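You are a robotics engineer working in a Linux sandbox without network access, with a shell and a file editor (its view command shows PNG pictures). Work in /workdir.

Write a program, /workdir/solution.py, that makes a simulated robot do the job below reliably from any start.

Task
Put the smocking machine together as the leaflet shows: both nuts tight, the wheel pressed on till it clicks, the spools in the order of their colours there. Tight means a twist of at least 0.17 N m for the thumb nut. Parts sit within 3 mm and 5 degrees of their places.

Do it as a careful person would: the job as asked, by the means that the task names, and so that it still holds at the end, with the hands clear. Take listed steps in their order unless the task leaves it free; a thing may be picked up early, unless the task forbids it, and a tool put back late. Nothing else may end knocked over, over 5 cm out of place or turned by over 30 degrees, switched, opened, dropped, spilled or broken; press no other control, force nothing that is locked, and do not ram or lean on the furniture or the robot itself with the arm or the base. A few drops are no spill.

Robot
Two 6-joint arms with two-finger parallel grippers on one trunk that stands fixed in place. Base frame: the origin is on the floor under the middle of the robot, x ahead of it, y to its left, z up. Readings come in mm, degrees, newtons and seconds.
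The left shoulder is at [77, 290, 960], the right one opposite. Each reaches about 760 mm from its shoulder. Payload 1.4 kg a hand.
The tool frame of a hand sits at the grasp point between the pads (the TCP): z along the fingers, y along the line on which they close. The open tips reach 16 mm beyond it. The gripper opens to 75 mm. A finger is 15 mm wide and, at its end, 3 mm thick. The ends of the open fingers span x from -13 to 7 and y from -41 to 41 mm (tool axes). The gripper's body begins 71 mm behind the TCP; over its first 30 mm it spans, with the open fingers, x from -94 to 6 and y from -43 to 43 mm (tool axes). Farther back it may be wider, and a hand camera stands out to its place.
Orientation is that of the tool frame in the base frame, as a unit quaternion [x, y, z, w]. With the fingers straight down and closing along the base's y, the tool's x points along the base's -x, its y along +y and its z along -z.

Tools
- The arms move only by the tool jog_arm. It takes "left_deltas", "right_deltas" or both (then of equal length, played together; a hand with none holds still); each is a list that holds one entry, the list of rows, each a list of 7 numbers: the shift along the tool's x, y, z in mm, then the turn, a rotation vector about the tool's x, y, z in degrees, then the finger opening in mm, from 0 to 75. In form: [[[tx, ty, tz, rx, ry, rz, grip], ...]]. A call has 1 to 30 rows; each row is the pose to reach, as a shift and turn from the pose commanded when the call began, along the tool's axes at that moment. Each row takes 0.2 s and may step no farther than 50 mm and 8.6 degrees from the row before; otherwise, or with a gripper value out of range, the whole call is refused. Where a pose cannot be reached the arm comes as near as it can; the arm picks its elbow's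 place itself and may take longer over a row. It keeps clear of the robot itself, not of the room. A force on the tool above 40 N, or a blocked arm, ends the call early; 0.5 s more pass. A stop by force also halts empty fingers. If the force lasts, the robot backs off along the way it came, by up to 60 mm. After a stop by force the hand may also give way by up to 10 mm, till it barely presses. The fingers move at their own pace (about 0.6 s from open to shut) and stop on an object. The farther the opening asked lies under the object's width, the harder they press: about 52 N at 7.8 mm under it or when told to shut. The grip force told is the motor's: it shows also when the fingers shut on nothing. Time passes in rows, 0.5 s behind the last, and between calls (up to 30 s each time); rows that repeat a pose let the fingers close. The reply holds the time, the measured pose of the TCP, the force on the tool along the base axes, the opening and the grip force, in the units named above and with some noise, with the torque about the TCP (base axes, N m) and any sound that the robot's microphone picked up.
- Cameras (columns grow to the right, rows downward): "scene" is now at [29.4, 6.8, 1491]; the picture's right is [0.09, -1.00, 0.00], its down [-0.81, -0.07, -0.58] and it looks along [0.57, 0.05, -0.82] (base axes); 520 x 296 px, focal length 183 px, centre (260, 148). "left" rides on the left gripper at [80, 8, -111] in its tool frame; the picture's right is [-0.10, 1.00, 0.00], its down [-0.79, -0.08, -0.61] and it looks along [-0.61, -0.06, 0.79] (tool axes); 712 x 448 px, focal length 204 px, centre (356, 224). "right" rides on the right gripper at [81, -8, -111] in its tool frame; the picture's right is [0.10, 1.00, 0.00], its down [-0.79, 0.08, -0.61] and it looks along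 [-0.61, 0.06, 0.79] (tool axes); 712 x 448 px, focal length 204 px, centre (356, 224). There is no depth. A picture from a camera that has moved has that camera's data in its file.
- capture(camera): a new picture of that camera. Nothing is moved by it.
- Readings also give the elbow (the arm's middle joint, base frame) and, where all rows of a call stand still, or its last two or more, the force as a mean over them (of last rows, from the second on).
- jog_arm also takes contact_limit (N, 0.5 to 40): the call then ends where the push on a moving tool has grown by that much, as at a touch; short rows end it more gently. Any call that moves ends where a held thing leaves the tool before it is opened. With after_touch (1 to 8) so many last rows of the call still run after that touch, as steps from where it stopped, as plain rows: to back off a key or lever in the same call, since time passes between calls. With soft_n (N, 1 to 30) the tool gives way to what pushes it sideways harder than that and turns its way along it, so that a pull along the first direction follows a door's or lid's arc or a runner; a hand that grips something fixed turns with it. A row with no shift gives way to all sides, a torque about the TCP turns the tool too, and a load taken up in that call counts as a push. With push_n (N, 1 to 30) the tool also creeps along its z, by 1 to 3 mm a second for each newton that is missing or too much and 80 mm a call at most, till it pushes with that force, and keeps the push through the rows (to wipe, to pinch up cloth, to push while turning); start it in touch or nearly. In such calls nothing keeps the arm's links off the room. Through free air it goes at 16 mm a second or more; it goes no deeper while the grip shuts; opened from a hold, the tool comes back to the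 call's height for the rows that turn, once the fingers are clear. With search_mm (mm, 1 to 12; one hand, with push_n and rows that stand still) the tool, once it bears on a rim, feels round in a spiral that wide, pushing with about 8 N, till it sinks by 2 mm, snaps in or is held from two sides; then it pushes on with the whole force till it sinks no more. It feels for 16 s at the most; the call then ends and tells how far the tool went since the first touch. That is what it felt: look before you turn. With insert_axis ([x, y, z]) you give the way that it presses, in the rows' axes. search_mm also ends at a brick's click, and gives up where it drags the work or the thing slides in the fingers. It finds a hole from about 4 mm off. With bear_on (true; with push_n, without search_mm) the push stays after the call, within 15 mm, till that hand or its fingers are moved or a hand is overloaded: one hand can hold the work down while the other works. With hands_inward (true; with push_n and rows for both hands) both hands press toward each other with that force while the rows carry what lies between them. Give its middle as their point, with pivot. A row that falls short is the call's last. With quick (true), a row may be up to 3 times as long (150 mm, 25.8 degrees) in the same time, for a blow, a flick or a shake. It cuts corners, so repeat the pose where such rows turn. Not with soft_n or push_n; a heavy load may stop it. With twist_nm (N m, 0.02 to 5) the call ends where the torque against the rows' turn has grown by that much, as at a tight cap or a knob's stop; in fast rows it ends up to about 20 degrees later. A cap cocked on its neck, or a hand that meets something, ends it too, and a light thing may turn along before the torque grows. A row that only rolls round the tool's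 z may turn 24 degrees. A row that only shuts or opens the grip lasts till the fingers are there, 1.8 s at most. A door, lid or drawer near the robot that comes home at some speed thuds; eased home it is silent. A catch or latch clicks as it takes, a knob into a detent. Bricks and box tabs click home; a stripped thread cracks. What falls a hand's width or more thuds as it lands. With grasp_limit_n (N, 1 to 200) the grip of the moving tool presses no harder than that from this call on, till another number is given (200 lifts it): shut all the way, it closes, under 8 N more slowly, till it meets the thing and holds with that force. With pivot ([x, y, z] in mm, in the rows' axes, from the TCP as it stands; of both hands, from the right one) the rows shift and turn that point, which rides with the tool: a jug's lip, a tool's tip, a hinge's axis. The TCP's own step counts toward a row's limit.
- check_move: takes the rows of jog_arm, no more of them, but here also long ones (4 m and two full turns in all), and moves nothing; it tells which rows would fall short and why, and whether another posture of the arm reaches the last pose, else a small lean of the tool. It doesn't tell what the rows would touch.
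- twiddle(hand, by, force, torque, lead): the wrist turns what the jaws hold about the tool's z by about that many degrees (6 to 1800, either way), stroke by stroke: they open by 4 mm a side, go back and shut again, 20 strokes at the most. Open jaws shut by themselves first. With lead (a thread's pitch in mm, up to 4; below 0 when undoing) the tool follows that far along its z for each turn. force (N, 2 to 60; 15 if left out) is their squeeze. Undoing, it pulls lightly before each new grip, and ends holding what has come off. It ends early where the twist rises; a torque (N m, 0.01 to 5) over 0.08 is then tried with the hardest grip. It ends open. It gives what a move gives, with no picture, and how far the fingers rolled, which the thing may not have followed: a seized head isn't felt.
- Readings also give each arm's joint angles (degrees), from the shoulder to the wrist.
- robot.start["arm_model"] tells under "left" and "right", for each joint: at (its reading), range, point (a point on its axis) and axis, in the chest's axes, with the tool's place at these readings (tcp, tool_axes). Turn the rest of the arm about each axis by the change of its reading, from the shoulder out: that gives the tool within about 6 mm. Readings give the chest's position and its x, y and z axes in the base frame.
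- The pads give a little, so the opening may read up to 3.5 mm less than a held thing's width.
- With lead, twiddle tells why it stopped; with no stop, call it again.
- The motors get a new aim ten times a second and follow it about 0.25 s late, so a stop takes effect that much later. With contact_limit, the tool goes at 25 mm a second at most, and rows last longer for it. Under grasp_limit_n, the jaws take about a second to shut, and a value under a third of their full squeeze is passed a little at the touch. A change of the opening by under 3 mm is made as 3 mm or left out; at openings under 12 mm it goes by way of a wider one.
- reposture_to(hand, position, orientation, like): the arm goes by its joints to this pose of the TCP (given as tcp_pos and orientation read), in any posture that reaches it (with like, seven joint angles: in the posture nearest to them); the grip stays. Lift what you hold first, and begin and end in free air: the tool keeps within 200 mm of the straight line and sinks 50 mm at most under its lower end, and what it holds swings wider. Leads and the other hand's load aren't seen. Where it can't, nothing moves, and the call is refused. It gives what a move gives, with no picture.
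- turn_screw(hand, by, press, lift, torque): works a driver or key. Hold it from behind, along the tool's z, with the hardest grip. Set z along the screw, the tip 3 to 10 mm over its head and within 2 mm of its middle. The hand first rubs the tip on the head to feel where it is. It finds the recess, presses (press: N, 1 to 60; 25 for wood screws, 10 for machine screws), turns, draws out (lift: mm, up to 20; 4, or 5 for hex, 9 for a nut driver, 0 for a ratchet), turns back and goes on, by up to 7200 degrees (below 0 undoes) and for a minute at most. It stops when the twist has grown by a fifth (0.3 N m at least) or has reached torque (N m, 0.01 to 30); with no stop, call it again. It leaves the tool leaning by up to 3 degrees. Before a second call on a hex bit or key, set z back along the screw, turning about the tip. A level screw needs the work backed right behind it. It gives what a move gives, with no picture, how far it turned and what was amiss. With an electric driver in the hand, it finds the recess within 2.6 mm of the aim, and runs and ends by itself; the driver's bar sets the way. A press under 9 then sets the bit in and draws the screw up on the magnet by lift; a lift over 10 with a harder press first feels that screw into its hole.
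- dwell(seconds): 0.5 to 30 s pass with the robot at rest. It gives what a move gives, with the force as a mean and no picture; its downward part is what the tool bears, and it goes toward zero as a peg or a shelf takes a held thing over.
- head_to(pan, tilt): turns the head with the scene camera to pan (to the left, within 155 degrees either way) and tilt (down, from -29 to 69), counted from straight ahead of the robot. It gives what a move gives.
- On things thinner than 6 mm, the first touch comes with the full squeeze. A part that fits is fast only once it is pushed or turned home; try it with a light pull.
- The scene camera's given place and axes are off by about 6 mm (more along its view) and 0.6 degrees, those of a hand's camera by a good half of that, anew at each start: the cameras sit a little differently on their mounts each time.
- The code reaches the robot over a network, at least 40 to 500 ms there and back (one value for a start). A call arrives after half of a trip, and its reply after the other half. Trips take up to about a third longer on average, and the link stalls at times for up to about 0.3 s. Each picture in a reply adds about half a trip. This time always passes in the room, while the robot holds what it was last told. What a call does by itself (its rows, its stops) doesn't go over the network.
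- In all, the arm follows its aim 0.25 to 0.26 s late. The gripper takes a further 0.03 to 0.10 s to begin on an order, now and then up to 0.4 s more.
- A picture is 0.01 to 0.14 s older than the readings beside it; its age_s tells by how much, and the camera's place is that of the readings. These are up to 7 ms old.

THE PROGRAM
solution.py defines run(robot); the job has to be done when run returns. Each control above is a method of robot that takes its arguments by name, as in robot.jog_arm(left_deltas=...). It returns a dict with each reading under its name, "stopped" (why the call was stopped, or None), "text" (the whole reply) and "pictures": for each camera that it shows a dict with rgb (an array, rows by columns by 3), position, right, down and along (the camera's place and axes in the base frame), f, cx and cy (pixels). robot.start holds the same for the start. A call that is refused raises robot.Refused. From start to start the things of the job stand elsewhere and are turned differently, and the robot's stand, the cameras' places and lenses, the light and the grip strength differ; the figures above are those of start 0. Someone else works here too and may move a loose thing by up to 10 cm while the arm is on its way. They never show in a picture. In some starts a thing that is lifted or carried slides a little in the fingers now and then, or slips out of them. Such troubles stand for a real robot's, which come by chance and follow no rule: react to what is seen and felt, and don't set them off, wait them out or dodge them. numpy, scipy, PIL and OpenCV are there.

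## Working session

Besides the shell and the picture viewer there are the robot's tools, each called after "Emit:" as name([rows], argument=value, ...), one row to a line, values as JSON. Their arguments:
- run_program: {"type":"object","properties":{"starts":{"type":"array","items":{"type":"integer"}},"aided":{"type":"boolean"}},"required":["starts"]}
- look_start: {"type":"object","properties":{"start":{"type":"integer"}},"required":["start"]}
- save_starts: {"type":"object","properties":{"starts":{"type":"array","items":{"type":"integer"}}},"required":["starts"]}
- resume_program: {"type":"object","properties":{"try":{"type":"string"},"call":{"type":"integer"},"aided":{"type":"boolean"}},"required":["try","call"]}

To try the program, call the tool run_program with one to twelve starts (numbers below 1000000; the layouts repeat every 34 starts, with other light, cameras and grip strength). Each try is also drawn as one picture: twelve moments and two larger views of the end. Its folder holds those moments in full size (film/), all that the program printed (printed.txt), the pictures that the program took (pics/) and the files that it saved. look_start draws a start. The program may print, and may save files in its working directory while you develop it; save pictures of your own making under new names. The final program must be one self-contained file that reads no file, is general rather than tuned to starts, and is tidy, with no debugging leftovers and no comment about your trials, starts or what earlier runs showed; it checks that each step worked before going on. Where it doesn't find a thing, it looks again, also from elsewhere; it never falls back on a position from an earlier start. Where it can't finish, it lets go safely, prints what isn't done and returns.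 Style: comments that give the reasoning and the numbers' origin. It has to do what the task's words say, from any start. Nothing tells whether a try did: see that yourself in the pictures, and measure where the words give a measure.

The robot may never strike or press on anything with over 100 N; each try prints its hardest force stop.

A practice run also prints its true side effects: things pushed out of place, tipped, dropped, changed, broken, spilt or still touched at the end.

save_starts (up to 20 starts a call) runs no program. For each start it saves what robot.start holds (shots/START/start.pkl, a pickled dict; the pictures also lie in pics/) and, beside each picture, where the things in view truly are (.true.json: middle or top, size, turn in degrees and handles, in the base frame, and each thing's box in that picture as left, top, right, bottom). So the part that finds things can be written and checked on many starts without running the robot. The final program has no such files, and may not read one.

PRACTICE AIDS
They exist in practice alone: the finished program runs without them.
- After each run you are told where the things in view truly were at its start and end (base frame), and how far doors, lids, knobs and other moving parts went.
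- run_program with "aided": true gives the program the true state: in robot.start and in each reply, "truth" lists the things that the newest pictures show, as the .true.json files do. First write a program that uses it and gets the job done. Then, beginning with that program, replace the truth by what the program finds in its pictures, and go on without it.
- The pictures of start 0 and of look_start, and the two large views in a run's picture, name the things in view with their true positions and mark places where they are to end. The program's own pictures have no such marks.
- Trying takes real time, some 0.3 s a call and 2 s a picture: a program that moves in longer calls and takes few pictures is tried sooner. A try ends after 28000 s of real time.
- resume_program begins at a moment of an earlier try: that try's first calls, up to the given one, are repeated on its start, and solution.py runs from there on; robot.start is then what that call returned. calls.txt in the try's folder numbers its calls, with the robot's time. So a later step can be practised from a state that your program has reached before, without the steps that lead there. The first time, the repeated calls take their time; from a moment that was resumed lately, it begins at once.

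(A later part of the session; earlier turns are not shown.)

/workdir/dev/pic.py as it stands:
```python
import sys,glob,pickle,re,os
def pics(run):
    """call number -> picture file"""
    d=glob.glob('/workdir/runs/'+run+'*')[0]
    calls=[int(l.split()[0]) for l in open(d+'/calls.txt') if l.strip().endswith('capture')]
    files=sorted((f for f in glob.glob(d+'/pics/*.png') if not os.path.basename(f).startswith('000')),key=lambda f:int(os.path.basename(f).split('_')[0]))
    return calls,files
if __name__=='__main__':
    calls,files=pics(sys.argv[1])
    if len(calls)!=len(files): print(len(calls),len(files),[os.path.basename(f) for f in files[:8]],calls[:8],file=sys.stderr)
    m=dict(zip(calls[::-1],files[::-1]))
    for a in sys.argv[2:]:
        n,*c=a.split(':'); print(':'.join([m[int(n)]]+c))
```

```bash
cd /workdir; cat src/g_arm.py src/n_search.py
```

```text
from f_hand import *
# ----------------------------------------------------------------------------
# An arm that learns its own errors from its camera and allows for its joints' softness and friction
# ----------------------------------------------------------------------------

# Measured on the arm, joint by joint. A link trails its motor's reading by the backlash (degrees, with a scatter) and by
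# a share FLEX of the motor's own lag. In all, friction holds it some degrees behind its command, and a load bends it
# away at so many N m for each degree.
BACKLASH = np.array([0.07, 0.0, 0.0, 0.02, 0.07, 0.04])
BACKLASH_SCATTER = np.array([0.07, 0.04, 0.05, 0.1, 0.1, 0.1])
FLEX = np.array([0.28, 0.28, 0.2, 0.04, 0.04, 0.04])
FRICTION = np.array([0.08, 0.28, 0.13, 0.5, 0.45, 0.48])
STIFFNESS = np.array([5.0, 5.0, 5.4, 0.68, 0.18, 0.175])
# How far off the readings may be before any picture: the joints' zeros (degrees), the shoulder's place against the
# board and the fingers' against the wrist (mm and degrees each). They cover the "some millimetres and 2 to 6 degrees"
# of the robot's description and the error of the scene camera that finds the board.
DOUBT = np.r_[0.5, 1.2, 0.8, 3.5, 1.5, 3.5, 18, 14, 7, 0.5, 1.2, 1.0, 1, 1, 1.5, 0.3, 0.3, 0.3, BACKLASH_SCATTER]
# What is allowed for when a picture does not fit: the board may have been pushed, or the posture is a new one.
JOLT = np.r_[np.full(6, 0.4), 5, 5, 2, 0, 0, 0.5, np.zeros(12)]
VIEW_HEIGHT = 872.0  # with the TCP at this height the fingertips pass 20 mm over the tallest part, found or not
ZEROS, STAND, FINGERS, SLACK = (slice(k, k + 6) for k in range(0, 24, 6))


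class Trouble(Exception):
    """A step did not go as it should; the caller looks again and tries anew."""


def jog(aims, **options):
    """One call that commands joint angles row by row, given for one arm or both. Falling short is Trouble."""
    robot = next(iter(aims)).robot
    try:
        reply = robot.jog_arm(**{arm.name + "_deltas": arm.rows(rows) for arm, rows in aims.items()}, **options)
    except robot.Refused as refusal:
        raise Trouble("a move was refused: %s" % refusal) from None
    for why in [arm.moved(reply, rows[-1]) for arm, rows in aims.items()]:
        if why:
            raise Trouble(why)


class Arm:
    def __init__(self, robot, name):
        self.robot, self.name, self.side = robot, name, 1 if name == "left" else -1
        self.site, self.world = np.eye(4), None
        self.error, self.covariance = np.zeros(24), np.diag(DOUBT ** 2)
        self.read(robot.start)
        self.q, self.play = self.motors.copy(), np.zeros(6)  # the links' angles, and the backlash that is taken up
        self.aim, self.opening = self.q.copy(), FULL_OPENING  # what is commanded
        self.mount = inv(forward(self.side, self.q)) @ View(robot.start["pictures"][name]).told
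        self.thing = self.gripped = self.grasp = None  # what is held; its pose in the tool frame, as gripped and as seen last
        self.hold, self.held_width = None, 0.0  # the number of that grasp, and the opening that it gave
        self.load = 0.0  # N of its weight that the arm bears
        self.heard = ""  # the sounds during its calls
        self.free_moves = 0

    def read(self, reply):
        """Joint readings come in tenths of a degree, which is 0.8 mm at the tool; the tool's reading sharpens them."""
        q = np.delete(np.array(reply[self.name + "_joint angles"], float), 2)
        told = pose(reply[self.name + "_tcp_pos"], Rotation.from_quat(reply[self.name + "_orientation"]).as_matrix())
        J, W = jacobian(self.side, q), belief(0.1, 0.07)
        self.motors = q + np.linalg.solve(J.T @ W @ J + np.eye(6) / 0.04 ** 2, J.T @ W @ gap(told, forward(self.side, q)))
        self.width = reply[self.name + "_gripper_width"]
        self.force = np.array(reply.get(self.name + "_mean force", reply[self.name + "_force"]), float)
        self.moment = np.array(reply[self.name + "_moment"], float)

    # Where the hand truly is

    def frames(self, error):
        at = pose(shoulder(self.side))
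        return nudge(self.site @ at, error[STAND]) @ inv(at), nudge(np.eye(4), error[FINGERS])

    def tool(self, q=None, error=None):
        """The tool's true pose in the board's frame at the joint angles q."""
        q, error = self.q if q is None else q, self.error if error is None else error
        stand, fingers = self.frames(error)
        return stand @ forward(self.side, q + error[ZEROS] + error[SLACK]) @ fingers

    def joints(self, T):
        """The joint angles at which the tool truly is at T (one pose or many)."""
        stand, fingers = self.frames(self.error)
        q = backward(self.side, inv(stand) @ T @ inv(fingers))
        return q - self.error[ZEROS] - self.error[SLACK]

    def camera_slopes(self, error):
        camera = self.tool(error=error) @ self.mount
        return camera, np.array([gap(self.tool(error=error + 0.01 * e) @ self.mount, camera) / 0.01 for e in np.eye(24)]).T

    def picture(self):
        view = View(self.robot.capture(camera=self.name)["pictures"][self.name])
        stand = inv(self.tool() @ self.mount) @ self.frames(self.error)[0]
        view.riders = [(hand_screen(self.width), inv(self.mount)), (beam_screen(), stand)]
        return view

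    def look(self):
        """Takes a picture, locates its camera by the board, then the machine's base, which lies loose, and then the
        camera again by both. From that it learns its errors (an iterated Kalman filter)."""
        view, world = self.picture(), self.world
        prior, J = self.camera_slopes(self.error)
        unmodelled, others = belief(0.15, 0.04), [t.body for t in world.loose()]
        if self.thing:
            others.append((self.thing.kind.shape, self.tool() @ self.grasp))
        tries = []
        for covariance in (self.covariance, self.covariance + np.diag(JOLT ** 2)):
            information = np.linalg.inv(J @ covariance @ J.T + np.linalg.inv(unmodelled))
            tries.append((locate_camera(view, [world.board], prior, information, others + world.machine()), information, covariance))
            if tries[0][0].share > 0.72:
                break
        fit, information, covariance = tries[-1] if tries[-1][0].share > 1.1 * tries[0][0].share else tries[0]
        view.T, view.located = fit.T, fit.share > 0.5 and fit.found > 150
        note = "%.2f %d" % (fit.share, fit.found)  # DEV
        view.base_seen = view.located and follow_base(view, world, others)
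        if view.base_seen:
            fit = fit_camera([(view, [world.board] + world.machine())], fit.T, prior, information, others, (1.5, 1, 0.8))
        if view.located:
            H = fit.information - information
            H -= H @ np.linalg.solve(H + unmodelled, H)
            error, known = self.error, np.linalg.inv(covariance)
            for _ in range(2):
                camera, J = self.camera_slopes(error)
                error = error + np.linalg.solve(known + J.T @ H @ J, J.T @ H @ gap(fit.T, camera) + known @ (self.error - error))
            self.error, self.covariance = error, np.linalg.inv(known + J.T @ H @ J)
        view.T = fit.T if view.located else prior
        trace("look", self.name, note, "%.2f %d" % (fit.share, fit.found), gap(fit.T, prior))  # DEV
        return view

    def find_mount(self):
        """The camera may sit several millimetres off its given place, most along its view. The fingers' outlines at
        three openings tell where it is. False if they are not clear."""
        sights = []
        for opening in (FULL_OPENING, 50.0, 25.0):
            self.set_fingers(opening)
            view = self.picture()
            view.riders = []
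            sights.append((view, [(finger_outlines(self.width), np.eye(4))]))
        information = belief((2.5, 2.5, 6), 0.35, self.mount)
        starts = [self.mount @ pose(shift) for shift in itertools.product((-3, 3), (0,), (-9, 0, 9))]
        fit = max((fit_camera(sights, T, self.mount, information, spreads=(6, 4, 2.5, 1.5, 1, 0.8)) for T in starts), key=lambda f: f.found)
        trace("mount", self.name, "%.2f" % fit.share, gap(fit.T, self.mount))  # DEV
        self.set_fingers(FULL_OPENING)
        if fit.share > 0.6:
            self.mount = fit.T
        return fit.share > 0.6

    # Moving

    def slopes(self, q, at=0 * Z):
        """The Jacobian in the board's axes for the point `at` of the tool frame."""
        return np.kron(np.eye(2), self.site[:3, :3]) @ jacobian(self.side, q, forward(self.side, q)[:3, :3] @ at)

    def give(self, q, force, torque=0 * Z, at=0 * Z):
        """How far the command must lie beyond the joints q for the tool to exert this force (N) and torque (N m)."""
        return self.slopes(q, at).T @ np.r_[np.degrees(force) / 1000, torque] / STIFFNESS

    def neutral(self, q):
        """The command under which the joints would rest at q if they had no friction."""
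        return q + self.give(q, Z * self.load)

    def rows(self, aims):
        back = inv(forward(self.side, self.aim))
        steps = [back @ forward(self.side, aim) for aim in aims]
        return [[np.r_[T[:3, 3], rotvec(T), self.opening].tolist() for T in steps]]

    def moved(self, reply, aim):
        """Takes note of a call that commanded `aim` last. Returns why it fell short, if it did."""
        before = self.motors
        self.read(reply)
        self.heard += " " + str(reply.get("heard") or "")
        why = reply["stopped"] or next((str(v) for k, v in reply.items() if k.startswith(self.name + " hand out of reach")), None)
        self.aim = np.array(self.motors if why else aim)  # after a stop the robot commands the pose that it has got to
        self.free_moves *= not why
        self.play = np.clip(self.play + self.motors - before, -BACKLASH, BACKLASH)
        self.q = self.motors - self.play - FLEX * (self.aim - self.motors)
        # What the pictures told of the backlash's scatter fades as the joints move.
        kept = np.r_[np.ones(18), 0.9 * np.exp(-np.abs(self.motors - before) / 0.5)]
        self.error = self.error * kept
        self.covariance = self.covariance * np.outer(kept, kept) + np.diag((1 - kept ** 2) * DOUBT ** 2)
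        return why

    def send(self, aims, opening=None, **options):
        self.opening = self.opening if opening is None else float(opening)
        jog({self: aims}, **options)

    def commands(self, path):
        """Commands that make the joints follow the path: each leads its joint by its friction. Also returns how
        far each joint goes on its last way."""
        held, aims, run = self.q.copy(), [], np.zeros(6)
        for q in path:
            moving = (np.abs(q - held) > 0.15 * FRICTION) | ((q - held) * run > 0)
            step = np.where(moving, q - held, 0)
            run = np.where(step * run < 0, step, run + step)
            held = held + step
            aims.append(self.neutral(held) + FRICTION * np.sign(run))
        return aims, run

    def follow(self, path, pace=40.0, opening=None):
        """Goes along a path of joint angles, easing in and out, at `pace` mm a row at most. Returns how far each
        joint went on its last way."""
        path = np.vstack([self.q, path])
        poses = [forward(self.side, q) for q in path]
        steps = np.array([gap(b, a) for a, b in zip(poses, poses[1:])])
        length = np.maximum(np.linalg.norm(steps[:, :3], axis=1), np.linalg.norm(steps[:, 3:], axis=1) * 40 / 6) / pace
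        length = np.r_[0, np.cumsum(length + 1e-6)]
        ends = np.linspace(0, length[-1], int(length[-1] / 17) + 2)
        for start, end in zip(ends, ends[1:]):
            count = int(1.5 * (end - start)) + 3
            t = np.arange(1, count + 1) / count
            along = start + (end - start) * t * t * (3 - 2 * t)
            aims, run = self.commands(np.array([np.interp(along, length, joint) for joint in path.T]).T)
            self.send(aims + aims[-1:], opening)
        return run

    def line(self, T):
        """Joint angles along the straight way from here to the pose T."""
        start = self.tool()
        step = gap(T, start)
        count = int(max(norm(step[:3]) / 4, norm(step[3:]) / 2)) + 1
        path = self.joints(np.array([nudge(start, step * k / count) for k in range(1, count + 1)]))
        if spare(path, OVERRUN).min() < min(0, spare(self.q, OVERRUN) - 2):
            raise Trouble("the %s arm does not reach there" % self.name)
        return path

    def slide(self, T, pace=8.0, opening=None):
        self.follow(self.line(T), pace, opening)

    def nearly(self, T, at, slack=0.4):
        """Joint angles that bring the tool's point `at` exactly where the pose T has it. The wrist's joints stick
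        and then jump by some 0.4 degrees, so they stay as they are if they are that near; the others make up for it."""
        q = self.joints(T)
        q[3:] = np.where(np.abs(q - self.q) < slack, self.q, q)[3:]
        for _ in range(2):
            q[:3] += np.linalg.solve(self.slopes(q, at)[:3, :3], apply(T, at) - apply(self.tool(q), at))
        return q

    def steer(self, T, at=TIP_MIDDLE):
        self.follow([self.nearly(T, at)], 4.0)

    def settle(self, T, tolerance, at=TIP_MIDDLE):
        """Each move scatters anew by a millimetre or two, so this steers until the point `at` is near enough to its
        place in the pose T, getting less strict as it goes on. What two misses have in common is no scatter: either
        the command is not what it is thought to be, or the hand meets something."""
        before, allowed = 0 * Z, 0 * Z
        for tries in range(9):
            miss = apply(self.tool(), at) - apply(T, at)
            trace("  miss", miss)  # DEV
            if norm(miss) < tolerance * (1 + tries / 6):
                return
            if miss @ before > 5 and norm(allowed) < 10:
                allowed = allowed + (miss + before) / 3
                self.aim[:3] += np.linalg.solve(self.slopes(self.q, at)[:3, :3], (miss + before) / 3)
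            before = miss
            self.steer(T, at)
        if norm(apply(self.tool(), at) - apply(T, at)) > tolerance + 3:
            self.free_moves = 0
            raise Trouble("the %s hand does not get to its place" % self.name)

    def set_fingers(self, opening, **options):
        self.send([self.aim] * 3, opening, **options)

    def ease(self):
        """Rows that take the command back to where the joints are, so that the tool presses on nothing."""
        aim = self.neutral(self.q)
        return list(np.linspace(self.aim, aim, 2 + int(np.abs(aim - self.aim).max() / 3))[1:]) + [aim]

    # Travelling

    def raised(self, q, height):
        """Joint angles on the way straight up from q, as far as the joints allow."""
        poses = np.array([shifted(self.tool(q), Z * h) for h in np.linspace(0, height, int(height / 8) + 2)])
        path = self.joints(poses)
        path[:, 1] -= 0.5 * np.maximum(JOINT_RANGE[2, 0] - path[:, 2], 0)  # a bent elbow lowers the hand
        path = path.clip(*JOINT_RANGE.T)
        path[0] = q
        return path

    def room(self, relief, path, opening, wider):
        """The least spare height of the hand, and of what it holds, along a path."""
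        poses = np.array([self.tool(q) for q in path])
        room = HAND_CLOUD.clearance(relief, poses, opening, wider=wider).min()
        if self.thing:
            room = min(room, relief.clearance(apply(poses @ self.grasp, self.thing.kind.cloud), wider).min())
        return room

    def travel(self, goal, opening=None):
        """Goes up, across and down to the joint angles `goal`, no higher than it takes to pass well over all
        things: a part that slips out then does not fall far."""
        relief, widest = self.world.relief(), max(self.opening, opening or 0) if not self.thing else self.width
        low, high = (self.tool(q)[2, 3] for q in (self.q, goal))
        for level in max(min(low, high), VIEW_HEIGHT if self.world.lost() else 0) + np.arange(0, 300, 12):
            up, down = self.raised(self.q, max(level - low, 0)), self.raised(goal, max(level - high, 0))[::-1]
            across = np.linspace(up[-1], down[0], int(np.abs(down[0] - up[-1]).max() / 1.2) + 2)
            if self.room(relief, across, widest, 12) > 10 and body_room(across).min() > min(*body_room(across[[0, -1]]), 15) - 3:
                break
        else:
            raise Trouble("the %s arm finds no free way" % self.name)
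        if opening not in (None, self.opening) and level > low + 3:  # down here the fingers may have no room to move
            self.follow(up)
            up = up[-1:]
        run = self.follow(np.vstack([up, across, down]), 24.0 if self.thing else 40.0, opening)
        self.learn_command(run)

    def learn_command(self, run):
        """Rows count from the commanded pose, which no reading tells. But a joint that has run on in free air trails
        its command by just its friction, so the mean of what is left over is the error of self.aim."""
        more = self.aim - self.neutral(self.q) - FRICTION * np.sign(run)
        self.free_moves += 1
        self.aim = self.aim - np.where(np.abs(run) > 2 * FRICTION + 0.5, more.clip(-2, 2), 0) / min(self.free_moves + 0.5, 16)

    def park(self):
        """Goes high up in front of its own shoulder, out of the other arm's way and of the scene camera's view."""
        goal = backward(self.side, pointing((330, 400 * self.side, 950), 0, 0))
        if not self.world:
            self.learn_command(self.follow(np.linspace(self.q, goal, 10)))
        elif np.abs(self.q - goal).max() > 8:
            self.travel(goal)
from m_wheel import *
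# ----------------------------------------------------------------------------
# Looking about
# ----------------------------------------------------------------------------

GAZE = rot(Y, -15) @ Z  # in the tool frame: the camera's line that passes well in front of the open fingertips
# Spots to look at, for the left and the right hand: round the board, on the machine, and along the table's far parts.
SURVEY = ([(-150, 60), (20, 60), (20, 250), (20, 440), (-150, 440), (-150, 250)], [(-150, -130), (-150, -330), (30, -330), (20, -130)])
MACHINE = ([(-10, 70), (-60, 30)], [(-60, -30), (-10, -90)])
OUTSKIRTS = ([(-70, 150), (-200, 160), (-190, 540), (-60, 350), (90, 540), (150, 330), (140, 110)],
             [(-70, -40), (-200, -30), (-70, -240), (-180, -490), (50, -490), (150, -300), (140, -90)])


def viewpoint(arm, spot, relief, height=VIEW_HEIGHT, tilts=(-15, -5, 5, 15, 30)):
    """The cost and the joint angles of the easiest posture at that height from which the camera faces the spot."""
    best = np.inf, None
    for azimuth, tilt in itertools.product(range(-90, 91, 15), tilts):
        R = pointing(0 * Z, azimuth, tilt)[:3, :3]
        ray, offset = R @ GAZE, R @ arm.mount[:3, 3]
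        tool = pose(spot + ray * (height + offset[2] - spot[2]) / ray[2] - offset, R)
        q = arm.joints(tool)
        cost = ((tilt - tilts[1]) / 20) ** 2 + (q[5] / 50) ** 2 + (max(25 - spare(q), 0) / 10) ** 2 + blindness(q, apply(inv(tool), spot))
        if spare(q) > 3 and cost < best[0] and HAND_CLOUD.clearance(relief, tool, FULL_OPENING, wider=12) > 4:
            best = cost, q
    return best


def use(arm, arms):
    """Gets the other arm out of this one's way."""
    for other in arms:
        if other is not arm:
            other.park()
    return arm


def visit(arm, arms, spots, **options):
    """Views of those spots that the arm can face."""
    views, relief = [], arm.world.relief()
    for spot in spots:
        q = viewpoint(arm, spot, relief, **options)[1]
        try:
            if q is not None:
                use(arm, arms).travel(q, FULL_OPENING)
                views.append(arm.look())
        except Trouble as trouble:
            print("a view is left out:", trouble)
    return [view for view in views if view.located]


def nearer(arms, spot, **options):
    relief = arms[0].world.relief()
    return min(arms, key=lambda arm: viewpoint(arm, spot, relief, **options)[0] + norm(apply(arm.site, shoulder(arm.side)) - spot) / 100)


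def look_round(arms, spot):
    """Three views of what lies within some 150 mm of a spot."""
    spot = np.r_[spot[:2], MAT]
    return visit(nearer(arms, spot), arms, spot + circle(0 * Z, Z, 65, 3)[0])


def survey(arms, spots):
    return [view for arm, mine in zip(arms, spots) for view in visit(arm, arms, [np.r_[spot, MAT] for spot in mine])]


def search(arms, views=()):
    """Looks for the lost parts: round where they were, then all over the board, then beyond it."""
    world, views = arms[0].world, list(views)
    for spots in (None, SURVEY, OUTSKIRTS):
        if spots and world.lost():
            views += survey(arms, spots)
        for thing in [] if spots else world.lost():
            views += [] if thing.T is None else look_round(arms, thing.T[:3, 3])
        check_loose(views, world)
        place_lost(views, world)
    return views


def calibrate(arm):
    """Finds the camera's mount and, from a first view of the board, the arm's errors."""
    for x, y, azimuth in ((-110, 170, -25), (-80, 120, -40), (-130, 240, 0)):
        arm.travel(arm.joints(pointing((x, y * arm.side, 880), azimuth * arm.side, 5)).clip(*JOINT_RANGE.T))
        if arm.find_mount() and arm.look().located:
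            return
    raise Trouble("the %s hand's camera does not make out its fingers and the board" % arm.name)


def find_world(robot):
    """The board and the leaflet, from the scene camera."""
    for pan, tilt in ((0, 52), (-15, 46), (15, 46), (0, 62), (0, 38)):
        robot.head_to(pan=pan, tilt=tilt)
        view = View(robot.capture(camera="scene")["pictures"]["scene"])
        board = find_board(view)
        if board is not None:
            world = World(inv(board))
            view.T = locate_camera(view, world.bodies(), world.site @ view.told, belief(15, 1.0)).T
            leaflet = find_leaflet(view)
            if leaflet is not None:
                world.scenery = [(LEAFLET, leaflet)]
                return world
    raise Trouble("the board and the leaflet are not in sight")


def read_leaflet(arms, views):
    """The spools' colours as the leaflet has them, from a close view of its drawing."""
    world = arms[0].world
    for height, aside in ((900, 0), (925, 0), (900, 40), (900, -40), (880, 0)):
        T = world.scenery[0][1]
        spot, options = apply(T, on_leaflet([DRAWN_THREADS[2] + (aside, 0)]))[0], dict(height=height, tilts=(30, 40, 50))
        for view in visit(nearer(arms, spot, **options), arms, [spot], **options):
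            others = world.machine() + [thing.body for thing in world.loose()]
            T = fit_thing(views + [view], LEAFLET, T, T, belief((10, 10, 2), (0.5, 0.5, 3)), others, (6, 4, 3, 2, 1.4, 1, 0.8)).T
            world.scenery = [(LEAFLET, T)]
            colours = drawn_colours(view, T)
            if colours is not None:
                return colours
    raise Trouble("the leaflet's drawing can't be read")
```

```bash
cd /workdir; ls -d runs/034*; for r in runs/034_*; do if grep -q "start 255\|seed 255" $r/printed.txt 2>/dev/null; then echo $r; fi; done; cat dev/notes.py dev/n4.py
```

```text
runs/034_start238
runs/034_start242
runs/034_start244
runs/034_start246
runs/034_start248
runs/034_start253
runs/034_start255
runs/034_start257
runs/034_start261
runs/034_start263
runs/034_start264
runs/034_start268
import sys,pickle,glob,re,os,json
sys.path.insert(0,'/workdir/src'); sys.path.insert(0,'/workdir/dev')
os.chdir('/tmp')
from o_job import *
from pic import pics
from PIL import Image
NAMES={'cheek':'slotted cheek','spool':'gathering spool'}
class Run:
    def __init__(s,run):
        s.d=glob.glob('/workdir/runs/'+run)[0]; s.log,s.notes=pickle.load(open(s.d+'/log.pkl','rb')); s.by={n:(nm,k,r) for n,nm,k,r in s.log}
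        calls,files=pics(run); s.files=dict(zip(calls[::-1],files[::-1]))
    def view(s,n,note=None):
        nm,k,r=s.by[n]; p=dict(r['pictures'][k['camera']]); p['rgb']=np.array(Image.open(s.files[n]).convert('RGB')); v=View(p)
        if note: v.T=note['T']; v.riders=[(hand_screen(note['width']),inv(note['mount']))]
        return v
    def truth(s,note,name=None):
        name=name or note['kind']; L=[t for t in s.by[note['n']][2].get('truth') or [] if t['name']==NAMES.get(name,name)]
        p=(note['T']@inv(note['mount'])@note['gripped'])[:3,3]
        return min((np.array(t['centre'])-note['B'] for t in L),key=lambda c:norm(c-p)) if L else None
from notes import *
def located(R,n,arm):
    v=R.view(n); nt=next(x for x in R.notes if x['arm']==arm); site=pose(-nt['B']); w=World(site)
    width=[r[arm+'_gripper_width'] for m,_,_,r in R.log if m<=n and arm+'_gripper_width' in r][-1]
    v.riders=[(hand_screen(width),inv(nt['mount']))]
    f=locate_camera(v,[w.board],site@v.told,belief(12,4)); v.T=f.T; return v,w,f,nt
if __name__=='__main__':
    R=Run('033_start219'); v,w,f,nt=located(R,161,'left'); print(f.share)
    t=[t for t in R.by[161][2]['truth'] if t['name']=='bearing block']; t=min(t,key=lambda t:norm(t['centre']-nt['B']-[-137,336,756])); print(t['centre']-nt['B'],t['yaw'],t['tilt'])
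    for yaw in (0,90):
      T=pose((-137,336.03,756.19),rot(Z,t['yaw']+yaw))
      for sp in ((2,1.4,1,.8),(5,3.5,2.5,1.5,1,.8)):
        g=fit_thing([v],BLOCK.shape,T,T,resting_belief(False,3),w.bodies(),sp); print(yaw,sp,'%.2f %d'%(g.share,g.found),gap(g.T,T).round(1))
    # beam overlay
    ims=[]
    for run,n in (('033_start214',256),('033_start230',310),('033_start230',312),('033_start221',432)):
        R=Run(run); n=min(R.files,key=lambda m:abs(m-n)); v=R.view(n); lab=np.zeros(v.size[::-1],np.uint8); paint(lab,v,beam_screen().solids[0].corners,1)
        im=v.rgb.copy(); im[cv2.morphologyEx(lab,cv2.MORPH_GRADIENT,np.ones((3,3)))>0]=(0,255,255); ims.append(im[::2,::2])
    Image.fromarray(np.hstack(ims)).save('/tmp/a.png')
```

```bash
cd /workdir; grep -n "=====\|DONE\|TROUBLE\|AGAIN\|TRIM\|^nut\|stroke\|stop\|sits nut\|sits thumb\|tipped\|rim" runs/034_start255/trace.txt | sed -n '/DONE left top strap/,$p' | cut -c1-170 | head -150
```

```text
634:DONE left top strap 420 854.3
635:===== thumb nut [ -72.8  -200.92  755.72] right 0.1 to [ 42.54 -84.86 835.45] call 420
664:  rim 8.7 [0. 0. 0.] 6.3 [-7.6 -4.4  1. ] [-0.17 -0.11  0.  ]
671:sits thumb nut 0.80 175 [-0.39 -0.9   0.7   0.69 -0.11 -0.  ] [0.8  0.8  0.37] [ 42.61 -84.5  842.04]
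672:strokes right 20 -1.0 105 -35 2.5752790709141324
677:nut 0.75 [ 0.2  -0.46  6.65] #448 T(-0.3 0.2 -0.1) yaw -30 tilt 0
680:  stroke {'grasp_limit_n': 15} 0 0.10 23.8 -35 [-6.38 -5.52  1.68]
683:nut 0.73 [-0.03 -0.6   6.08] #452 T(-0.1 0.4 0.5) yaw -170 tilt 0
687:  stroke {'grasp_limit_n': 15} 0 0.07 24.1 -35 [-5.39 -5.31  2.31]
690:nut 0.67 [-0.01 -0.57  5.91] #457 T(-0.1 0.3 -0.4) yaw 50 tilt 0
693:  stroke {'grasp_limit_n': 15} 0 0.08 24.1 -35 [-6.45 -5.99  0.03]
696:nut 0.75 [-0.06 -0.71  5.24] #461 T(-0.1 0.5 0.3) yaw -89 tilt 0
699:  stroke {'grasp_limit_n': 15} 0 0.10 24.1 -35 [-6.17 -6.19  0.07]
702:nut 0.76 [-0.12 -0.71  4.79] #465 T(-0.0 0.5 -0.2) yaw 132 tilt 0
704:  stroke {'grasp_limit_n': 15} 0 0.09 23.5 -35 [-2.82 -2.92  1.69]
707:nut 0.75 [-0.06 -0.75  4.45] #468 T(-0.1 0.5 0.1) yaw -1 tilt 0
709:  stroke {'grasp_limit_n': 15} 0 0.13 23.5 -35 [-6.16 -5.82  0.04]
712:nut 0.75 [-0.14 -0.75  4.01] #471 T(-0.0 0.5 0.5) yaw -141 tilt 0
716:  stroke {'grasp_limit_n': 15} 0 0.09 23.5 -35 [-5.84 -6.39  0.15]
719:nut 0.73 [-0.1  -0.76  3.69] #476 T(-0.1 0.5 -0.1) yaw 78 tilt 0
721:  stroke {'grasp_limit_n': 15} 0 0.07 23.8 -34 [-0.17 -0.86  1.84]
724:nut 0.71 [-0.24 -0.97  3.47] #479 T(0.1 0.7 0.1) yaw -62 tilt 0
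726:  stroke {'grasp_limit_n': 15} 0 0.08 24.1 -35 [-6.27 -5.8   1.5 ]
729:nut 0.71 [-0.27 -0.79  2.91] #482 T(0.1 0.6 -0.4) yaw 158 tilt 0
732:  stroke {'grasp_limit_n': 15} 0 0.06 24.1 -35 [-6.07 -5.82  1.59]
735:nut 0.70 [-0.33 -0.81  2.82] #486 T(0.2 0.6 -0.3) yaw 19 tilt 0
737:  stroke {'grasp_limit_n': 15} 0 0.09 24.1 -35 [-6.52 -6.18  1.59]
740:nut 0.68 [-0.31 -0.69  2.5 ] #489 T(0.2 0.5 0.1) yaw -119 tilt 0
743:  stroke {'grasp_limit_n': 15} 0 0.06 23.5 -35 [-5.85 -6.09  0.26]
746:nut 0.70 [-0.3  -0.69  2.07] #493 T(0.1 0.5 -0.5) yaw 108 tilt 0
749:  stroke {'grasp_limit_n': 15} 0 0.09 23.5 -35 [-6.53 -5.91  0.27]
752:nut 0.71 [-0.41 -0.68  1.6 ] #497 T(0.3 -0.6 -0.0) yaw -33 tilt 0
756:  stroke {'grasp_limit_n': 15} 0 0.14 23.5 -34 [-2.07 -2.1   1.96]
759:nut 0.72 [-0.02 -0.74  1.23] #502 T(-0.1 0.5 0.3) yaw -174 tilt 0
761:  stroke {'grasp_limit_n': 15} 0 0.08 23.8 -35 [-6.22 -6.15 -0.01]
764:nut 0.72 [-0.3  -0.65  0.84] #505 T(0.2 0.4 -0.3) yaw 46 tilt 0
766:  stroke {'grasp_limit_n': 200, 'twist_nm': 0.23} 0 0.13 23.8 36 [-0.82 -1.61  0.8 ]
769:nut 0.72 [-0.36 -0.53  0.73] #509 T(0.2 0.3 -0.2) yaw -23 tilt 0
773:!! call 512 None stopped in row 6 (right hand): the torque grew by the amount asked; the commanded pose is now the measured one
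774:  stop stopped in row 6 (right hand): the torque grew by the amount asked; the commanded pose is now the measured one [ 0.04 -0.01 -0.14]
775:  stroke {'grasp_limit_n': 200, 'twist_nm': 0.23} 1 -0.14 23.8 91 [-7.6 -4.4 -1.5]
778:nut 0.73 [-0.26 -0.5   0.68] #515 T(0.1 0.3 -0.1) yaw -36 tilt 0
780:!! call 516 None stopped in row 5 (right hand): the torque grew by the amount asked; the commanded pose is now the measured one
781:  stop stopped in row 5 (right hand): the torque grew by the amount asked; the commanded pose is now the measured one [ 0.02  0.   -0.11]
782:  stroke {'grasp_limit_n': 200, 'twist_nm': 0.23} 1 -0.11 22.8 103 [-8.3 -4.8 -1.9]
792:tipped -85.03364094930348 0.73 1089 [-0.01 -0.17  0.75  0.07 -0.37  0.26] [-0.55 -0.19  0.86]
793:DONE right thumb nut 530 1210.8
794:===== thumb nut [-213.8   103.97  746.95] left 3.6 to [ 41.96  84.97 835.44] call 530
825:  rim 8.7 [0. 0. 0.] 7.9 [ 3.8 -4.1  4.5] [ 0.13 -3.9   0.  ]
834:  rim 8.7 [-0.08  2.44  0.  ] 4.5 [-1.7  2.8 -0.8] [-0.67 -0.25  0.  ]
841:sits thumb nut 0.73 174 [-0.26  0.09 -1.74  0.56 -0.38 -0.01] [0.73 0.66 0.59] [ 41.75  84.37 842.04]
842:strokes left 15 -1.0 50 -90 2.5
847:nut 0.80 [-0.51 -0.45  7.28] #568 T(1.4 1.2 -0.7) yaw -175 tilt 0
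852:  stroke {'grasp_limit_n': 15} 0 0.10 23.8 -90 [-6.74  2.18  0.52]
855:nut 0.82 [-0.67 -1.22  7.26] #574 T(1.6 1.0 -0.7) yaw 47 tilt 0
857:  stroke {'grasp_limit_n': 15} 0 0.04 23.5 -90 [-6.29  2.27  0.78]
860:nut 0.80 [-0.76 -1.28  7.02] #577 T(1.7 2.0 -1.5) yaw -92 tilt 0
862:  stroke {'grasp_limit_n': 15} 0 0.04 23.5 -90 [-6.96  1.82  1.27]
865:nut 0.80 [-0.89 -1.46  6.7 ] #580 T(1.8 1.2 -1.1) yaw 128 tilt 0
867:  stroke {'grasp_limit_n': 15} 0 0.09 23.8 -90 [-6.63  2.11  0.66]
870:nut 0.80 [-0.89 -1.52  6.45] #583 T(1.8 1.3 -1.9) yaw -13 tilt 0
872:  stroke {'grasp_limit_n': 15} 0 0.06 23.8 -90 [-6.36  1.98  1.04]
875:nut 0.80 [-0.91 -1.4   6.01] #586 T(1.8 1.2 -1.4) yaw -153 tilt 0
877:  stroke {'grasp_limit_n': 15} 0 0.08 24.1 -90 [-6.48  2.25  1.35]
880:nut 0.78 [-0.84 -1.32  5.53] #589 T(1.8 1.1 -1.0) yaw 66 tilt 0
882:  stroke {'grasp_limit_n': 15} 0 0.08 24.1 -90 [-6.2   1.77  1.29]
885:nut 0.78 [-0.96 -1.48  5.29] #592 T(1.9 1.3 -1.7) yaw -73 tilt 0
887:  stroke {'grasp_limit_n': 15} 0 0.10 24.1 -90 [-3.79  0.86  3.56]
890:nut 0.80 [-0.99 -1.38  4.86] #595 T(1.9 1.2 -1.3) yaw 147 tilt 0
895:  stroke {'grasp_limit_n': 15} 0 0.05 24.1 -90 [-5.49  1.81  1.38]
898:nut 0.80 [-0.95 -1.41  4.45] #601 T(1.9 1.2 -1.9) yaw 9 tilt 0
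900:  stroke {'grasp_limit_n': 15} 0 0.06 23.5 -90 [-7.02  2.35 -0.1 ]
903:nut 0.78 [-1.04 -1.45  4.22] #604 T(2.0 1.2 -1.7) yaw -128 tilt 0
905:  stroke {'grasp_limit_n': 15} 0 0.10 23.5 -90 [-6.49  2.07  1.26]
908:nut 0.80 [-1.12 -1.47  3.82] #607 T(2.0 1.2 -1.3) yaw 91 tilt 0
910:  stroke {'grasp_limit_n': 15} 0 0.08 23.5 -90 [-7.1   2.33 -0.01]
913:nut 0.76 [-1.07 -1.29  3.46] #610 T(2.0 1.1 -1.9) yaw -50 tilt 0
918:  stroke {'grasp_limit_n': 15} 0 0.07 23.8 -90 [-7.18  2.59 -0.26]
921:nut 0.79 [-0.96 -1.28  2.86] #616 T(1.9 1.1 -1.3) yaw 169 tilt 0
924:  stroke {'grasp_limit_n': 15} 0 0.06 24.1 -90 [-7.15  2.13  1.44]
927:nut 0.77 [-0.93 -1.49  2.78] #620 T(1.9 1.3 -1.2) yaw 29 tilt 0
932:  stroke {'grasp_limit_n': 15} 0 0.10 24.1 -90 [-7.35  2.46 -0.02]
935:nut 0.82 [-1.   -1.41  2.02] #626 T(1.9 1.2 -1.5) yaw -111 tilt 0
938:  stroke {'grasp_limit_n': 15} 0 0.20 23.8 -89 [ 0.49 -0.42  1.9 ]
941:nut 0.81 [-0.92 -1.3   1.84] #630 T(1.8 1.1 -1.3) yaw 170 tilt 0
943:  stroke {'grasp_limit_n': 15} 0 0.21 23.8 -89 [-3.14  0.5   0.97]
946:nut 0.79 [-0.88 -1.17  1.71] #633 T(1.8 0.9 -1.2) yaw 168 tilt 0
948:  stroke {'grasp_limit_n': 15} 0 0.22 23.5 -89 [ 1.03 -1.18  2.06]
951:nut 0.79 [-0.9  -1.22  1.77] #636 T(1.8 1.0 -1.2) yaw 167 tilt 0
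954:  stroke {'grasp_limit_n': 15} 0 0.24 23.5 -89 [-4.17  0.94  0.91]
957:nut 0.77 [-0.93 -1.3   1.89] #640 T(1.9 1.1 -1.3) yaw 167 tilt 0
960:  stroke {'grasp_limit_n': 15} 0 0.22 23.5 -89 [-6.79  1.88  0.07]
963:nut 0.78 [-0.95 -1.33  1.93] #644 T(1.9 1.1 -1.4) yaw 166 tilt 0
966:!! call 646 None stopped in row 5 (left hand): the torque grew by the amount asked; the commanded pose is now the measured one
967:  stop stopped in row 5 (left hand): the torque grew by the amount asked; the commanded pose is now the measured one [ 0.02  0.02 -0.12]
968:  stroke {'grasp_limit_n': 200, 'twist_nm': 0.23} 1 -0.12 23.5 48 [-6.9  4.2 -2. ]
971:nut 0.79 [-0.95 -0.94  2.05] #649 T(1.9 1.7 -1.5) yaw 165 tilt 0
973:!! call 650 None stopped in row 5 (left hand): the torque grew by the amount asked; the commanded pose is now the measured one
974:  stop stopped in row 5 (left hand): the torque grew by the amount asked; the commanded pose is now the measured one [ 0.    0.01 -0.07]
975:  stroke {'grasp_limit_n': 200, 'twist_nm': 0.23} 1 -0.07 23.1 48 [-7.8  4.4 -2.6]
976:TROUBLE left thumb nut the left thumb nut does not come down on its seat 653 1630.5
986:tipped -85.67020145912035 0.73 1084 [ 0.04 -0.15  0.65 -0.01 -0.31  0.1 ] [-0.41 -0.1   0.74]
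995:sits thumb nut 0.74 370 [-0.03 -0.01  0.31 -1.12  2.11  0.  ] [0.74 0.74 0.49] [ 42.   -85.67 835.44]
996:sits thumb nut 0.72 225 [-0.59  0.7  -1.17 -0.2   1.99  0.  ] [0.72 0.38 0.33] [ 41.8   84.33 837.49]
997:strokes left 15 -1.0 50 -90 2.5
1002:nut 0.77 [-1.17 -0.96  2.28] #667 T(2.1 1.8 -1.7) yaw 161 tilt 0
1004:  stroke {'grasp_limit_n': 15} 0 0.03 23.5 -90 [-7.05  2.21  0.26]
1007:nut 0.77 [-0.95 -1.41  1.98] #670 T(1.9 1.2 -1.4) yaw 160 tilt 0
1009:!! call 671 None stopped in row 23 (left hand): the held thing left the tool; the commanded pose is now the measured one
1010:  stop stopped in row 23 (left hand): the held thing left the tool; the commanded pose is now the measured one [-0.09 -0.08 -0.08]
1011:  stroke {'grasp_limit_n': 15} 0.5 -0.08 0.0 -73 [-0.3  1.6  0.9]
1014:nut 0.27 [0.29 1.04 2.34] #673 T(-0.3 -5.6 -1.8) yaw 160 tilt 4
1015:TROUBLE left thumb nut the left thumb nut is not seen on its stud 673 1696.8
1025:tipped -85.47677989928705 0.72 1129 [-0.15 -0.56  0.58 -0.32 -0.18 -0.04] [-0.41 -0.11  0.63]
1048:sits thumb nut 0.76 457 [ 0.17  0.21  0.52 -1.43  2.09  0.01] [0.76 0.76 0.44] [ 41.7  -85.72 835.44]
1049:sits thumb nut 0.71 615 [-1.01 -5.12 -0.34 -0.41  1.6   0.01] [0.71 0.18 0.18] [ 41.96  84.28 837.41]
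1056:sits thumb nut 0.80 424 [-0.35 -5.13 -1.19  2.85 -0.32 -0.01] [0.8  0.44 0.19] [ 41.96  84.28 837.41]
1057:strokes left 15 -1.0 50 -90 2.5
1062:nut 0.38 [ 2.71 -1.05  3.06] #707 T(-2.9 -3.2 -2.5) yaw 160 tilt 4
1063:TROUBLE left thumb nut the left thumb nut is not seen on its stud 707 1771.9
1073:tipped -85.4499459814555 0.72 1455 [-0.27 -0.69  0.54 -0.43 -0.08 -0.14] [-0.38 -0.1   0.56]
1089:sits thumb nut 0.78 448 [ 0.33  0.36  0.25 -1.61  1.83  0.01] [0.78 0.78 0.45] [ 41.78 -85.89 835.43]
1090:sits thumb nut 0.70 522 [ 0.25 -5.   -1.52  1.11  1.97  0.  ] [0.7  0.28 0.26] [ 41.83  84.11 837.41]
1097:sits thumb nut 0.78 426 [-0.27 -5.03 -1.05  2.68  0.13 -0.04] [0.78 0.44 0.21] [ 41.83  84.11 837.41]
1098:strokes left 15 -1.0 50 -90 2.5
1103:nut 0.38 [ 2.59 -1.06  2.9 ] #735 T(-2.7 -3.3 -2.3) yaw 160 tilt 4
1104:TROUBLE left thumb nut the left thumb nut is not seen on its stud 735 1836.8
1114:tipped -85.46238275192707 0.72 1440 [-0.29 -0.72  0.56 -0.43 -0.1  -0.21] [-0.43 -0.16  0.59]
1130:sits thumb nut 0.77 447 [ 0.01 -0.14  0.29 -1.52  1.74  0.  ] [0.77 0.77 0.43] [ 42.07 -85.46 835.43]
1131:sits thumb nut 0.27 571 [-3.48  1.84  2.35 -2.97 -1.68  0.06] [0.27 0.29 0.25] [ 42.38  84.54 837.41]
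1138:sits thumb nut 0.78 427 [-0.5  -5.05 -1.18  2.7   0.21 -0.18] [0.78 0.22 0.2 ] [ 42.38  84.54 837.41]
1139:strokes left 15 -1.0 50 -90 2.5
1144:nut 0.30 [0.73 1.06 3.05] #763 T(-0.9 -5.3 -2.5) yaw 160 tilt 4
1145:TROUBLE left thumb nut the left thumb nut is not seen on its stud 763 1901.1
1155:tipped -85.47244050881754 0.72 1447 [-0.2  -0.65  0.54 -0.38 -0.12 -0.17] [-0.37 -0.15  0.58]
1171:sits thumb nut 0.77 447 [ 0.08 -0.05  0.28 -1.88  1.58  0.01] [0.77 0.77 0.45] [ 42.07 -85.47 835.43]
1172:===== hand wheel [-123.68 -319.37  773.04] right 3.6 to [  25.52 -110.14  786.93] call 780
1195:  rim 10 [0. 0. 0.] 1.7 [-2.8  0.3 -2.2] [-0.19  0.    0.14]
1257:tipped -86.04891712332183 0.73 1104 [-0.02 -0.15  0.6  -0.14 -0.02 -0.13] [-0.04  0.01  0.61]
1258:DONE hand wheel 845 2071.1
1260:===== spool [ 34.92 164.37 764.21] left 0.0 to [-46.05  79.1  779.93] call 845
1286:  rim 22 [0. 0. 0.] 16.3 [-1.6  2.1 -0.5] [-1.25  0.    0.  ]
1298:DONE spool 1 from the left 871 2145.7
1300:===== spool [ 42.93 370.83 764.15] left 0.0 to [-46.61  39.12 779.9 ] call 871
1323:  rim 22 [0. 0. 0.] 17.3 [-4.   2.6 -0.2] [-0.75 -0.52  0.  ]
1335:DONE spool 2 from the left 901 2224.1
1337:===== spool [-20.32 144.07 763.98] left 0.0 to [-46.64  -0.88 779.9 ] call 901
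1365:  rim 22 [0. 0. 0.] 15.6 [ 0.9 -1.8 -1. ] [-1.41 -0.23  0.  ]
1377:DONE spool 3 from the left 930 2295.7
1379:===== spool [-18.33 457.63 755.04] left 0.0 to [-46.76 -40.35 779.9 ] call 930
```

```bash
cd /workdir; cat src/f_board.py | sed -n 1,60p; sed -n '/^class Thing/,$p' src/d_parts.py; cat dev/harness.py | head -90
```

```text
from e_find import *
# ----------------------------------------------------------------------------
# Finding the board, and the machine's base on it
# ----------------------------------------------------------------------------


def find_board(view):
    """The board's pose in the robot's base frame from a scene picture, or None. The machine's green base is the
    greenest patch of that size at table height in front of the robot; the edges then give the exact place."""
    x, y = np.meshgrid(np.arange(200, 850, 4.0), np.arange(-600, 600, 4.0), indexing="ij")
    uv = view.project(np.stack([x, y, np.full_like(x, BASE)], -1))[0]
    green = np.clip(-sample(view.tone, uv)[..., 1], 0, 0.3) * view.inside(uv)
    inner, outer = cv2.blur(green, (50, 35)), cv2.blur(green, (70, 55))
    best = np.unravel_index((1.5 * inner - outer).argmax(), x.shape)
    guess, board = pose((x[best], y[best], 0)), board_shape()
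    board.add(base_shape(), np.eye(4))
    information = belief((25, 25, 0.1), (0.01, 0.01, 10))
    fits = [fit_thing([view], board, guess @ pose(R=rot(Z, yaw)), guess, information, spreads=(3, 2, 1.4, 1)) for yaw in (0, -7, 7, -14, 14)]
    fit = max(fits, key=lambda f: f.found)
    trace("board", fit.T[:3, 3], rotvec(fit.T), "%.2f" % fit.share)  # DEV
    return fit.T if fit.share > 0.3 else None


def follow_base(view, world, others):
    """Measures the base, with all that is fitted to it, in a located view, for the work may push it about; if it is
    not near its last place, looks for it within 12 cm. Returns whether it is seen well."""
    shape, T = Shape(), world.base[1]
    for part, at in world.machine():
        shape.add(part, inv(T) @ at)

    def fit_from(start):
        return fit_thing([view], shape, start, start, belief((3, 3, 0.01), (0.001, 0.001, 2)), others, (4, 2.5, 1.5, 1, 0.8))

    near = sharpness(view, apply(T, box_corners((-50, -80, BASE), (50, 80, BASE)))).max() > 0.75
    others = others + [world.board]
    fit = fit_from(T)
    if near and fit.visible > 350 and fit.share < 0.5:
        points, tangents, lengths = shape.edges(apply(inv(T), view.T[:3, 3]))
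        some = np.flatnonzero(~shape.hides(points, apply(inv(T), view.T[:3, 3])))
        some = some[::len(some) // 300 + 1]
        steps = np.array(list(itertools.product(range(-120, 121, 5), range(-120, 121, 5), [0], [0], [0], range(-24, 25, 4))), float)
        poses = np.array([nudge(T, step) for step in steps])
        scores = np.concatenate([view.match(apply(P, points[some]), tangents[some] @ P[:, :3, :3].swapaxes(1, 2), lengths[some], 3)
                                 for P in np.array_split(poses, 40)])
        other = max((fit_from(poses[k]) for k in distinct(scores, steps, 9, 5)), key=lambda f: f.found)
        if other.share > max(fit.share + 0.12, 0.45) and other.found > fit.found:  # the row of pins also fits one pin farther on
            fit = other
    step = gap(fit.T, T)
    seen = fit.found > 250 and fit.share > 0.36
    if near: trace("  base %.2f %d" % (fit.share, fit.found), step[[0, 1, 5]], gap(fit.T, np.eye(4))[[0, 1, 5]])  # DEV
    moved = norm(step * [1, 1, 0, 0, 0, 1.7])  # about what its corners have gone; under 0.6 mm is scatter
    if near and seen and moved > 0.6:
        world.move_base(fit.T)
    return seen and (near or moved < 2)
class Thing:
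    """One part and where it is believed to be; if it is lost, where it was seen last, or None."""

    def __init__(self, kind):
        self.kind, self.T, self.colour = kind, None, None
        self.lost, self.held, self.fitted, self.leaning = True, False, False, False
        self.missed = []  # the tool's poses at which taking it has failed

    @property
    def body(self):
        return self.kind.shape, self.T


class Relief:
    """The height of whatever stands on the table, on a grid of 1 mm. The hands come from above, so a pose that
    clears this can also be reached straight down."""

    LOW, SIZE = np.array([-620.0, -850.0]), np.array([980, 1800])

    def __init__(self, bodies, under=None):
        self.heights = np.full(self.SIZE, TABLE, np.float32) if under is None else under.heights.copy()
        self.widened = {}
        for shape, T in bodies:
            for solid in shape.solids:
                cells = self.cells(apply(T, solid.corners))
                (i0, j0), (i1, j1) = cells.min(0), cells.max(0) + 1
                x, y = np.ogrid[i0:i1, j0:j1]
                top, bottom = np.inf, -np.inf
                for *normal, offset in solid.planes @ inv(T):
                    level = -(normal[0] * (x + self.LOW[0]) + normal[1] * (y + self.LOW[1]) + offset)
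                    if normal[2] > -1e-5:
                        top = np.minimum(top, level / max(normal[2], 1e-5))
                    else:
                        bottom = np.maximum(bottom, level / normal[2])
                patch = self.heights[i0:i1, j0:j1]
                patch[:] = np.where(top >= bottom, np.maximum(patch, top), patch)

    def cells(self, points):
        return np.round(points[..., :2] - self.LOW).astype(int).clip(0, self.SIZE - 1)

    def height(self, points, margin):
        """The height of the highest thing within `margin` mm of each point."""
        if margin not in self.widened:
            disc = cv2.getStructuringElement(cv2.MORPH_ELLIPSE, (2 * margin + 1,) * 2)
            self.widened[margin] = cv2.dilate(self.heights, disc)
        cells = self.cells(points)
        return self.widened[margin][cells[..., 0], cells[..., 1]]

    def clearance(self, points, margin):
        return (points[..., 2] - self.height(points, margin)).min(-1)


class World:
    """The board, the machine's base on it, the parts, and where the robot stands (site: its frame in the board's)."""

    def __init__(self, site):
        self.site = site
        self.board, self.base = (board_shape(), np.eye(4)), (base_shape(), np.eye(4))
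        self.things, self.scenery = [Thing(kind) for kind, count in PARTS.items() for _ in range(count)], []
        cloths = Shape()
        cloths.box((-230, 660, TABLE), (320, 940, 850), edges=False)  # heaps at the table's left end
        self.ground = Relief([self.board, (cloths, np.eye(4))])

    def machine(self):
        return [self.base] + [t.body for t in self.things if t.fitted and not t.held]

    def move_base(self, T):
        """The base lies loose on the mat, and takes along what is fitted to it."""
        for thing in self.things:
            if thing.fitted:
                thing.T = T @ inv(self.base[1]) @ thing.T
        self.base = self.base[0], T

    def lost(self):
        return [t for t in self.things if t.lost]

    def loose(self):
        return [t for t in self.things if not (t.fitted or t.held or t.lost)]

    def bodies(self, but=None):
        """All that stands still."""
        return [self.board, self.base] + self.scenery + [t.body for t in self.things if not (t.held or t.lost or t is but)]

    def relief(self, but=None):
        return Relief(self.bodies(but)[1:], self.ground)

    def floors(self):
        """The broad boxes of the board and the base, on which a part can lie: (solid, pose), the lowest first."""
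        return [(s, T) for shape, T in (self.board, self.base) for s in shape.solids if np.ptp(s.corners, axis=0)[:2].min() > 45]

    def level(self, points):
        """The height of the floor under each point."""
        level = np.full(np.shape(points)[:-1], TABLE)
        for solid, T in self.floors():
            over = (np.abs(apply(inv(T), points) - solid.middle)[..., :2] < np.ptp(solid.corners, axis=0)[:2] / 2).all(-1)
            level[over] = solid.corners[:, 2].max()
        return level
import sys,pickle,time,traceback,os
import numpy as np, cv2
NAMES={'cheek':'slotted cheek','spool':'gathering spool'}
class Rec:
    """wraps robot: counts calls, records them; truth (aided runs) is used for logging only"""
    def __init__(s,robot,n0=0):
        s._r=robot; s.start=robot.start; s.Refused=robot.Refused; s.n=n0; s.log=[]; s.truth=None; s.notes=[]; s.last=dict(robot.start); s.B=None; s.t0=time.time(); s.job=None; s.recent=[]
        s.note(robot.start)
    def note(s,r):
        if r.get('truth'):
            s.truth=r['truth']; s.recent=(s.recent+[r['truth']])[-12:]
            for t in s.truth:
                if s.B is None and t['name']=='top roller': s.B=np.array([t['centre'][0]-70,t['centre'][1]+250,0])
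    def __getattr__(s,name):
        if name.startswith('_'): raise AttributeError(name)
        f=getattr(s._r,name)
        def call(**k):
            s.n+=1
            try: r=f(**k)
            except s.Refused as e:
                s.log.append((s.n,name,k,{'refused':str(e)})); raise
            q=dict(r); q.pop('text',None)
            if q.get('pictures'): q['pictures']={c:{a:b for a,b in p.items() if a!='rgb'} for c,p in q['pictures'].items()}
            s.log.append((s.n,name,k,q)); s.last.update(r); s.note(r)
            if r.get('heard') or r.get('stopped'): open('trace.txt','a').write('!! call %d %s %s\n'%(s.n,r.get('heard'),r.get('stopped')))
            if s.n%100==0: s.save()
            return r
        return call
    def save(s):
        pickle.dump((s.log,s.notes),open('log.pkl','wb'))
    def true(s,kind,T,yaw=False):
        if not s.truth or s.B is None: return '#%d'%s.n
        c=kind.corners; p=T[:3,:3]@((c.min(0)+c.max(0))/2)+T[:3,3]
        m=[t for t in s.truth if t['name']==NAMES.get(kind.name,kind.name)]
        if not m: return '#%d T?'%s.n
        t=min(m,key=lambda t:np.linalg.norm(t['centre']-s.B-p)); d=t['centre']-s.B-p
        return '#%d T(%.1f %.1f %.1f)'%(s.n,*d)+(' yaw %d tilt %d'%(t['yaw'],t['tilt']) if yaw else '')
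    def held(s,arm,view,free):
        s.notes.append(dict(n=s.n,arm=arm.name,kind=arm.thing.kind.name,T=view.T,mount=arm.mount,gripped=arm.gripped,width=arm.width,free=free,base=arm.world.base[1],
            things=[(t.kind.name,t.T,t.fitted) for t in arm.world.things if not (t.held or t.lost)],B=s.B))
    def judge(s,job):
        s.save()
        out='clock %.0f calls %d real %.0f cpu %.0f'%(s.last['clock'],s.n,time.time()-s.t0,time.process_time())
        if s.truth and s.B is not None:
            L=[t for tr in s.recent[-4:][::-1] for t in tr]
            b=[t for t in L if t['name'].endswith('base')]
            if b:
                b=b[0]; a=np.radians(b['yaw']+90); R=np.array([[np.cos(a),-np.sin(a),0],[np.sin(a),np.cos(a),0],[0,0,1]]); o=np.r_[b['centre'][:2],0]
                out+=' base %s yaw %s'%((o-s.B)[:2],b['yaw']); worst=[]
                for p in job.places:
                    c=p.kind.corners; q=R@(p.T[:3,:3]@((c.min(0)+c.max(0))/2)+p.T[:3,3])+o
                    m=[t for t in L if t['name']==NAMES.get(p.kind.name,p.kind.name)]
                    if not m: worst.append((99,p.name,None)); continue
                    t=min(m,key=lambda t:np.linalg.norm(t['centre']-q)); d=t['centre']-q
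                    worst.append((np.linalg.norm(d),p.name,t['tilt'])); open('trace.txt','a').write('JUDGE %s %s yaw %s tilt %s\n'%(p.name,d.round(1),t['yaw'],t['tilt']))
                out+=' worst '+', '.join('%s %.1f'%(n,d) for d,n,_ in sorted(worst,key=lambda w:-w[0])[:3])
        print(out); open('trace.txt','a').write('END '+out+'\n')
    def show(s,view,things,others=(),T=None,r=56):
        T=things[0][1] if T is None else T
        c=things[0][0].corners(); c=T[:3,:3]@((c.min(0)+c.max(0))/2)+T[:3,3]; sc=3
        c=view.project(c)[0]; x0=int(np.clip(c[0]-r,0,view.size[0]-2*r)); y0=int(np.clip(c[1]-r,0,view.size[1]-2*r))
        im=cv2.resize(view.rgb[y0:y0+2*r,x0:x0+2*r,::-1],None,fx=sc,fy=sc,interpolation=cv2.INTER_CUBIC)
        uv=np.round((view.project(view.edges(things,others)[0])[0]-[x0,y0]+.5)*sc-.5).astype(int); uv=uv[((uv>=0)&(uv<2*r*sc)).all(1)]
        im[uv[:,1],uv[:,0]]=(0,255,255); im=np.ascontiguousarray(im[::-1,::-1]); cv2.putText(im,str(s.n),(3,14),0,.5,(0,255,255),1)
        cv2.imwrite('dbg_%04d.jpg'%s.n,im,[cv2.IMWRITE_JPEG_QUALITY,92])
```

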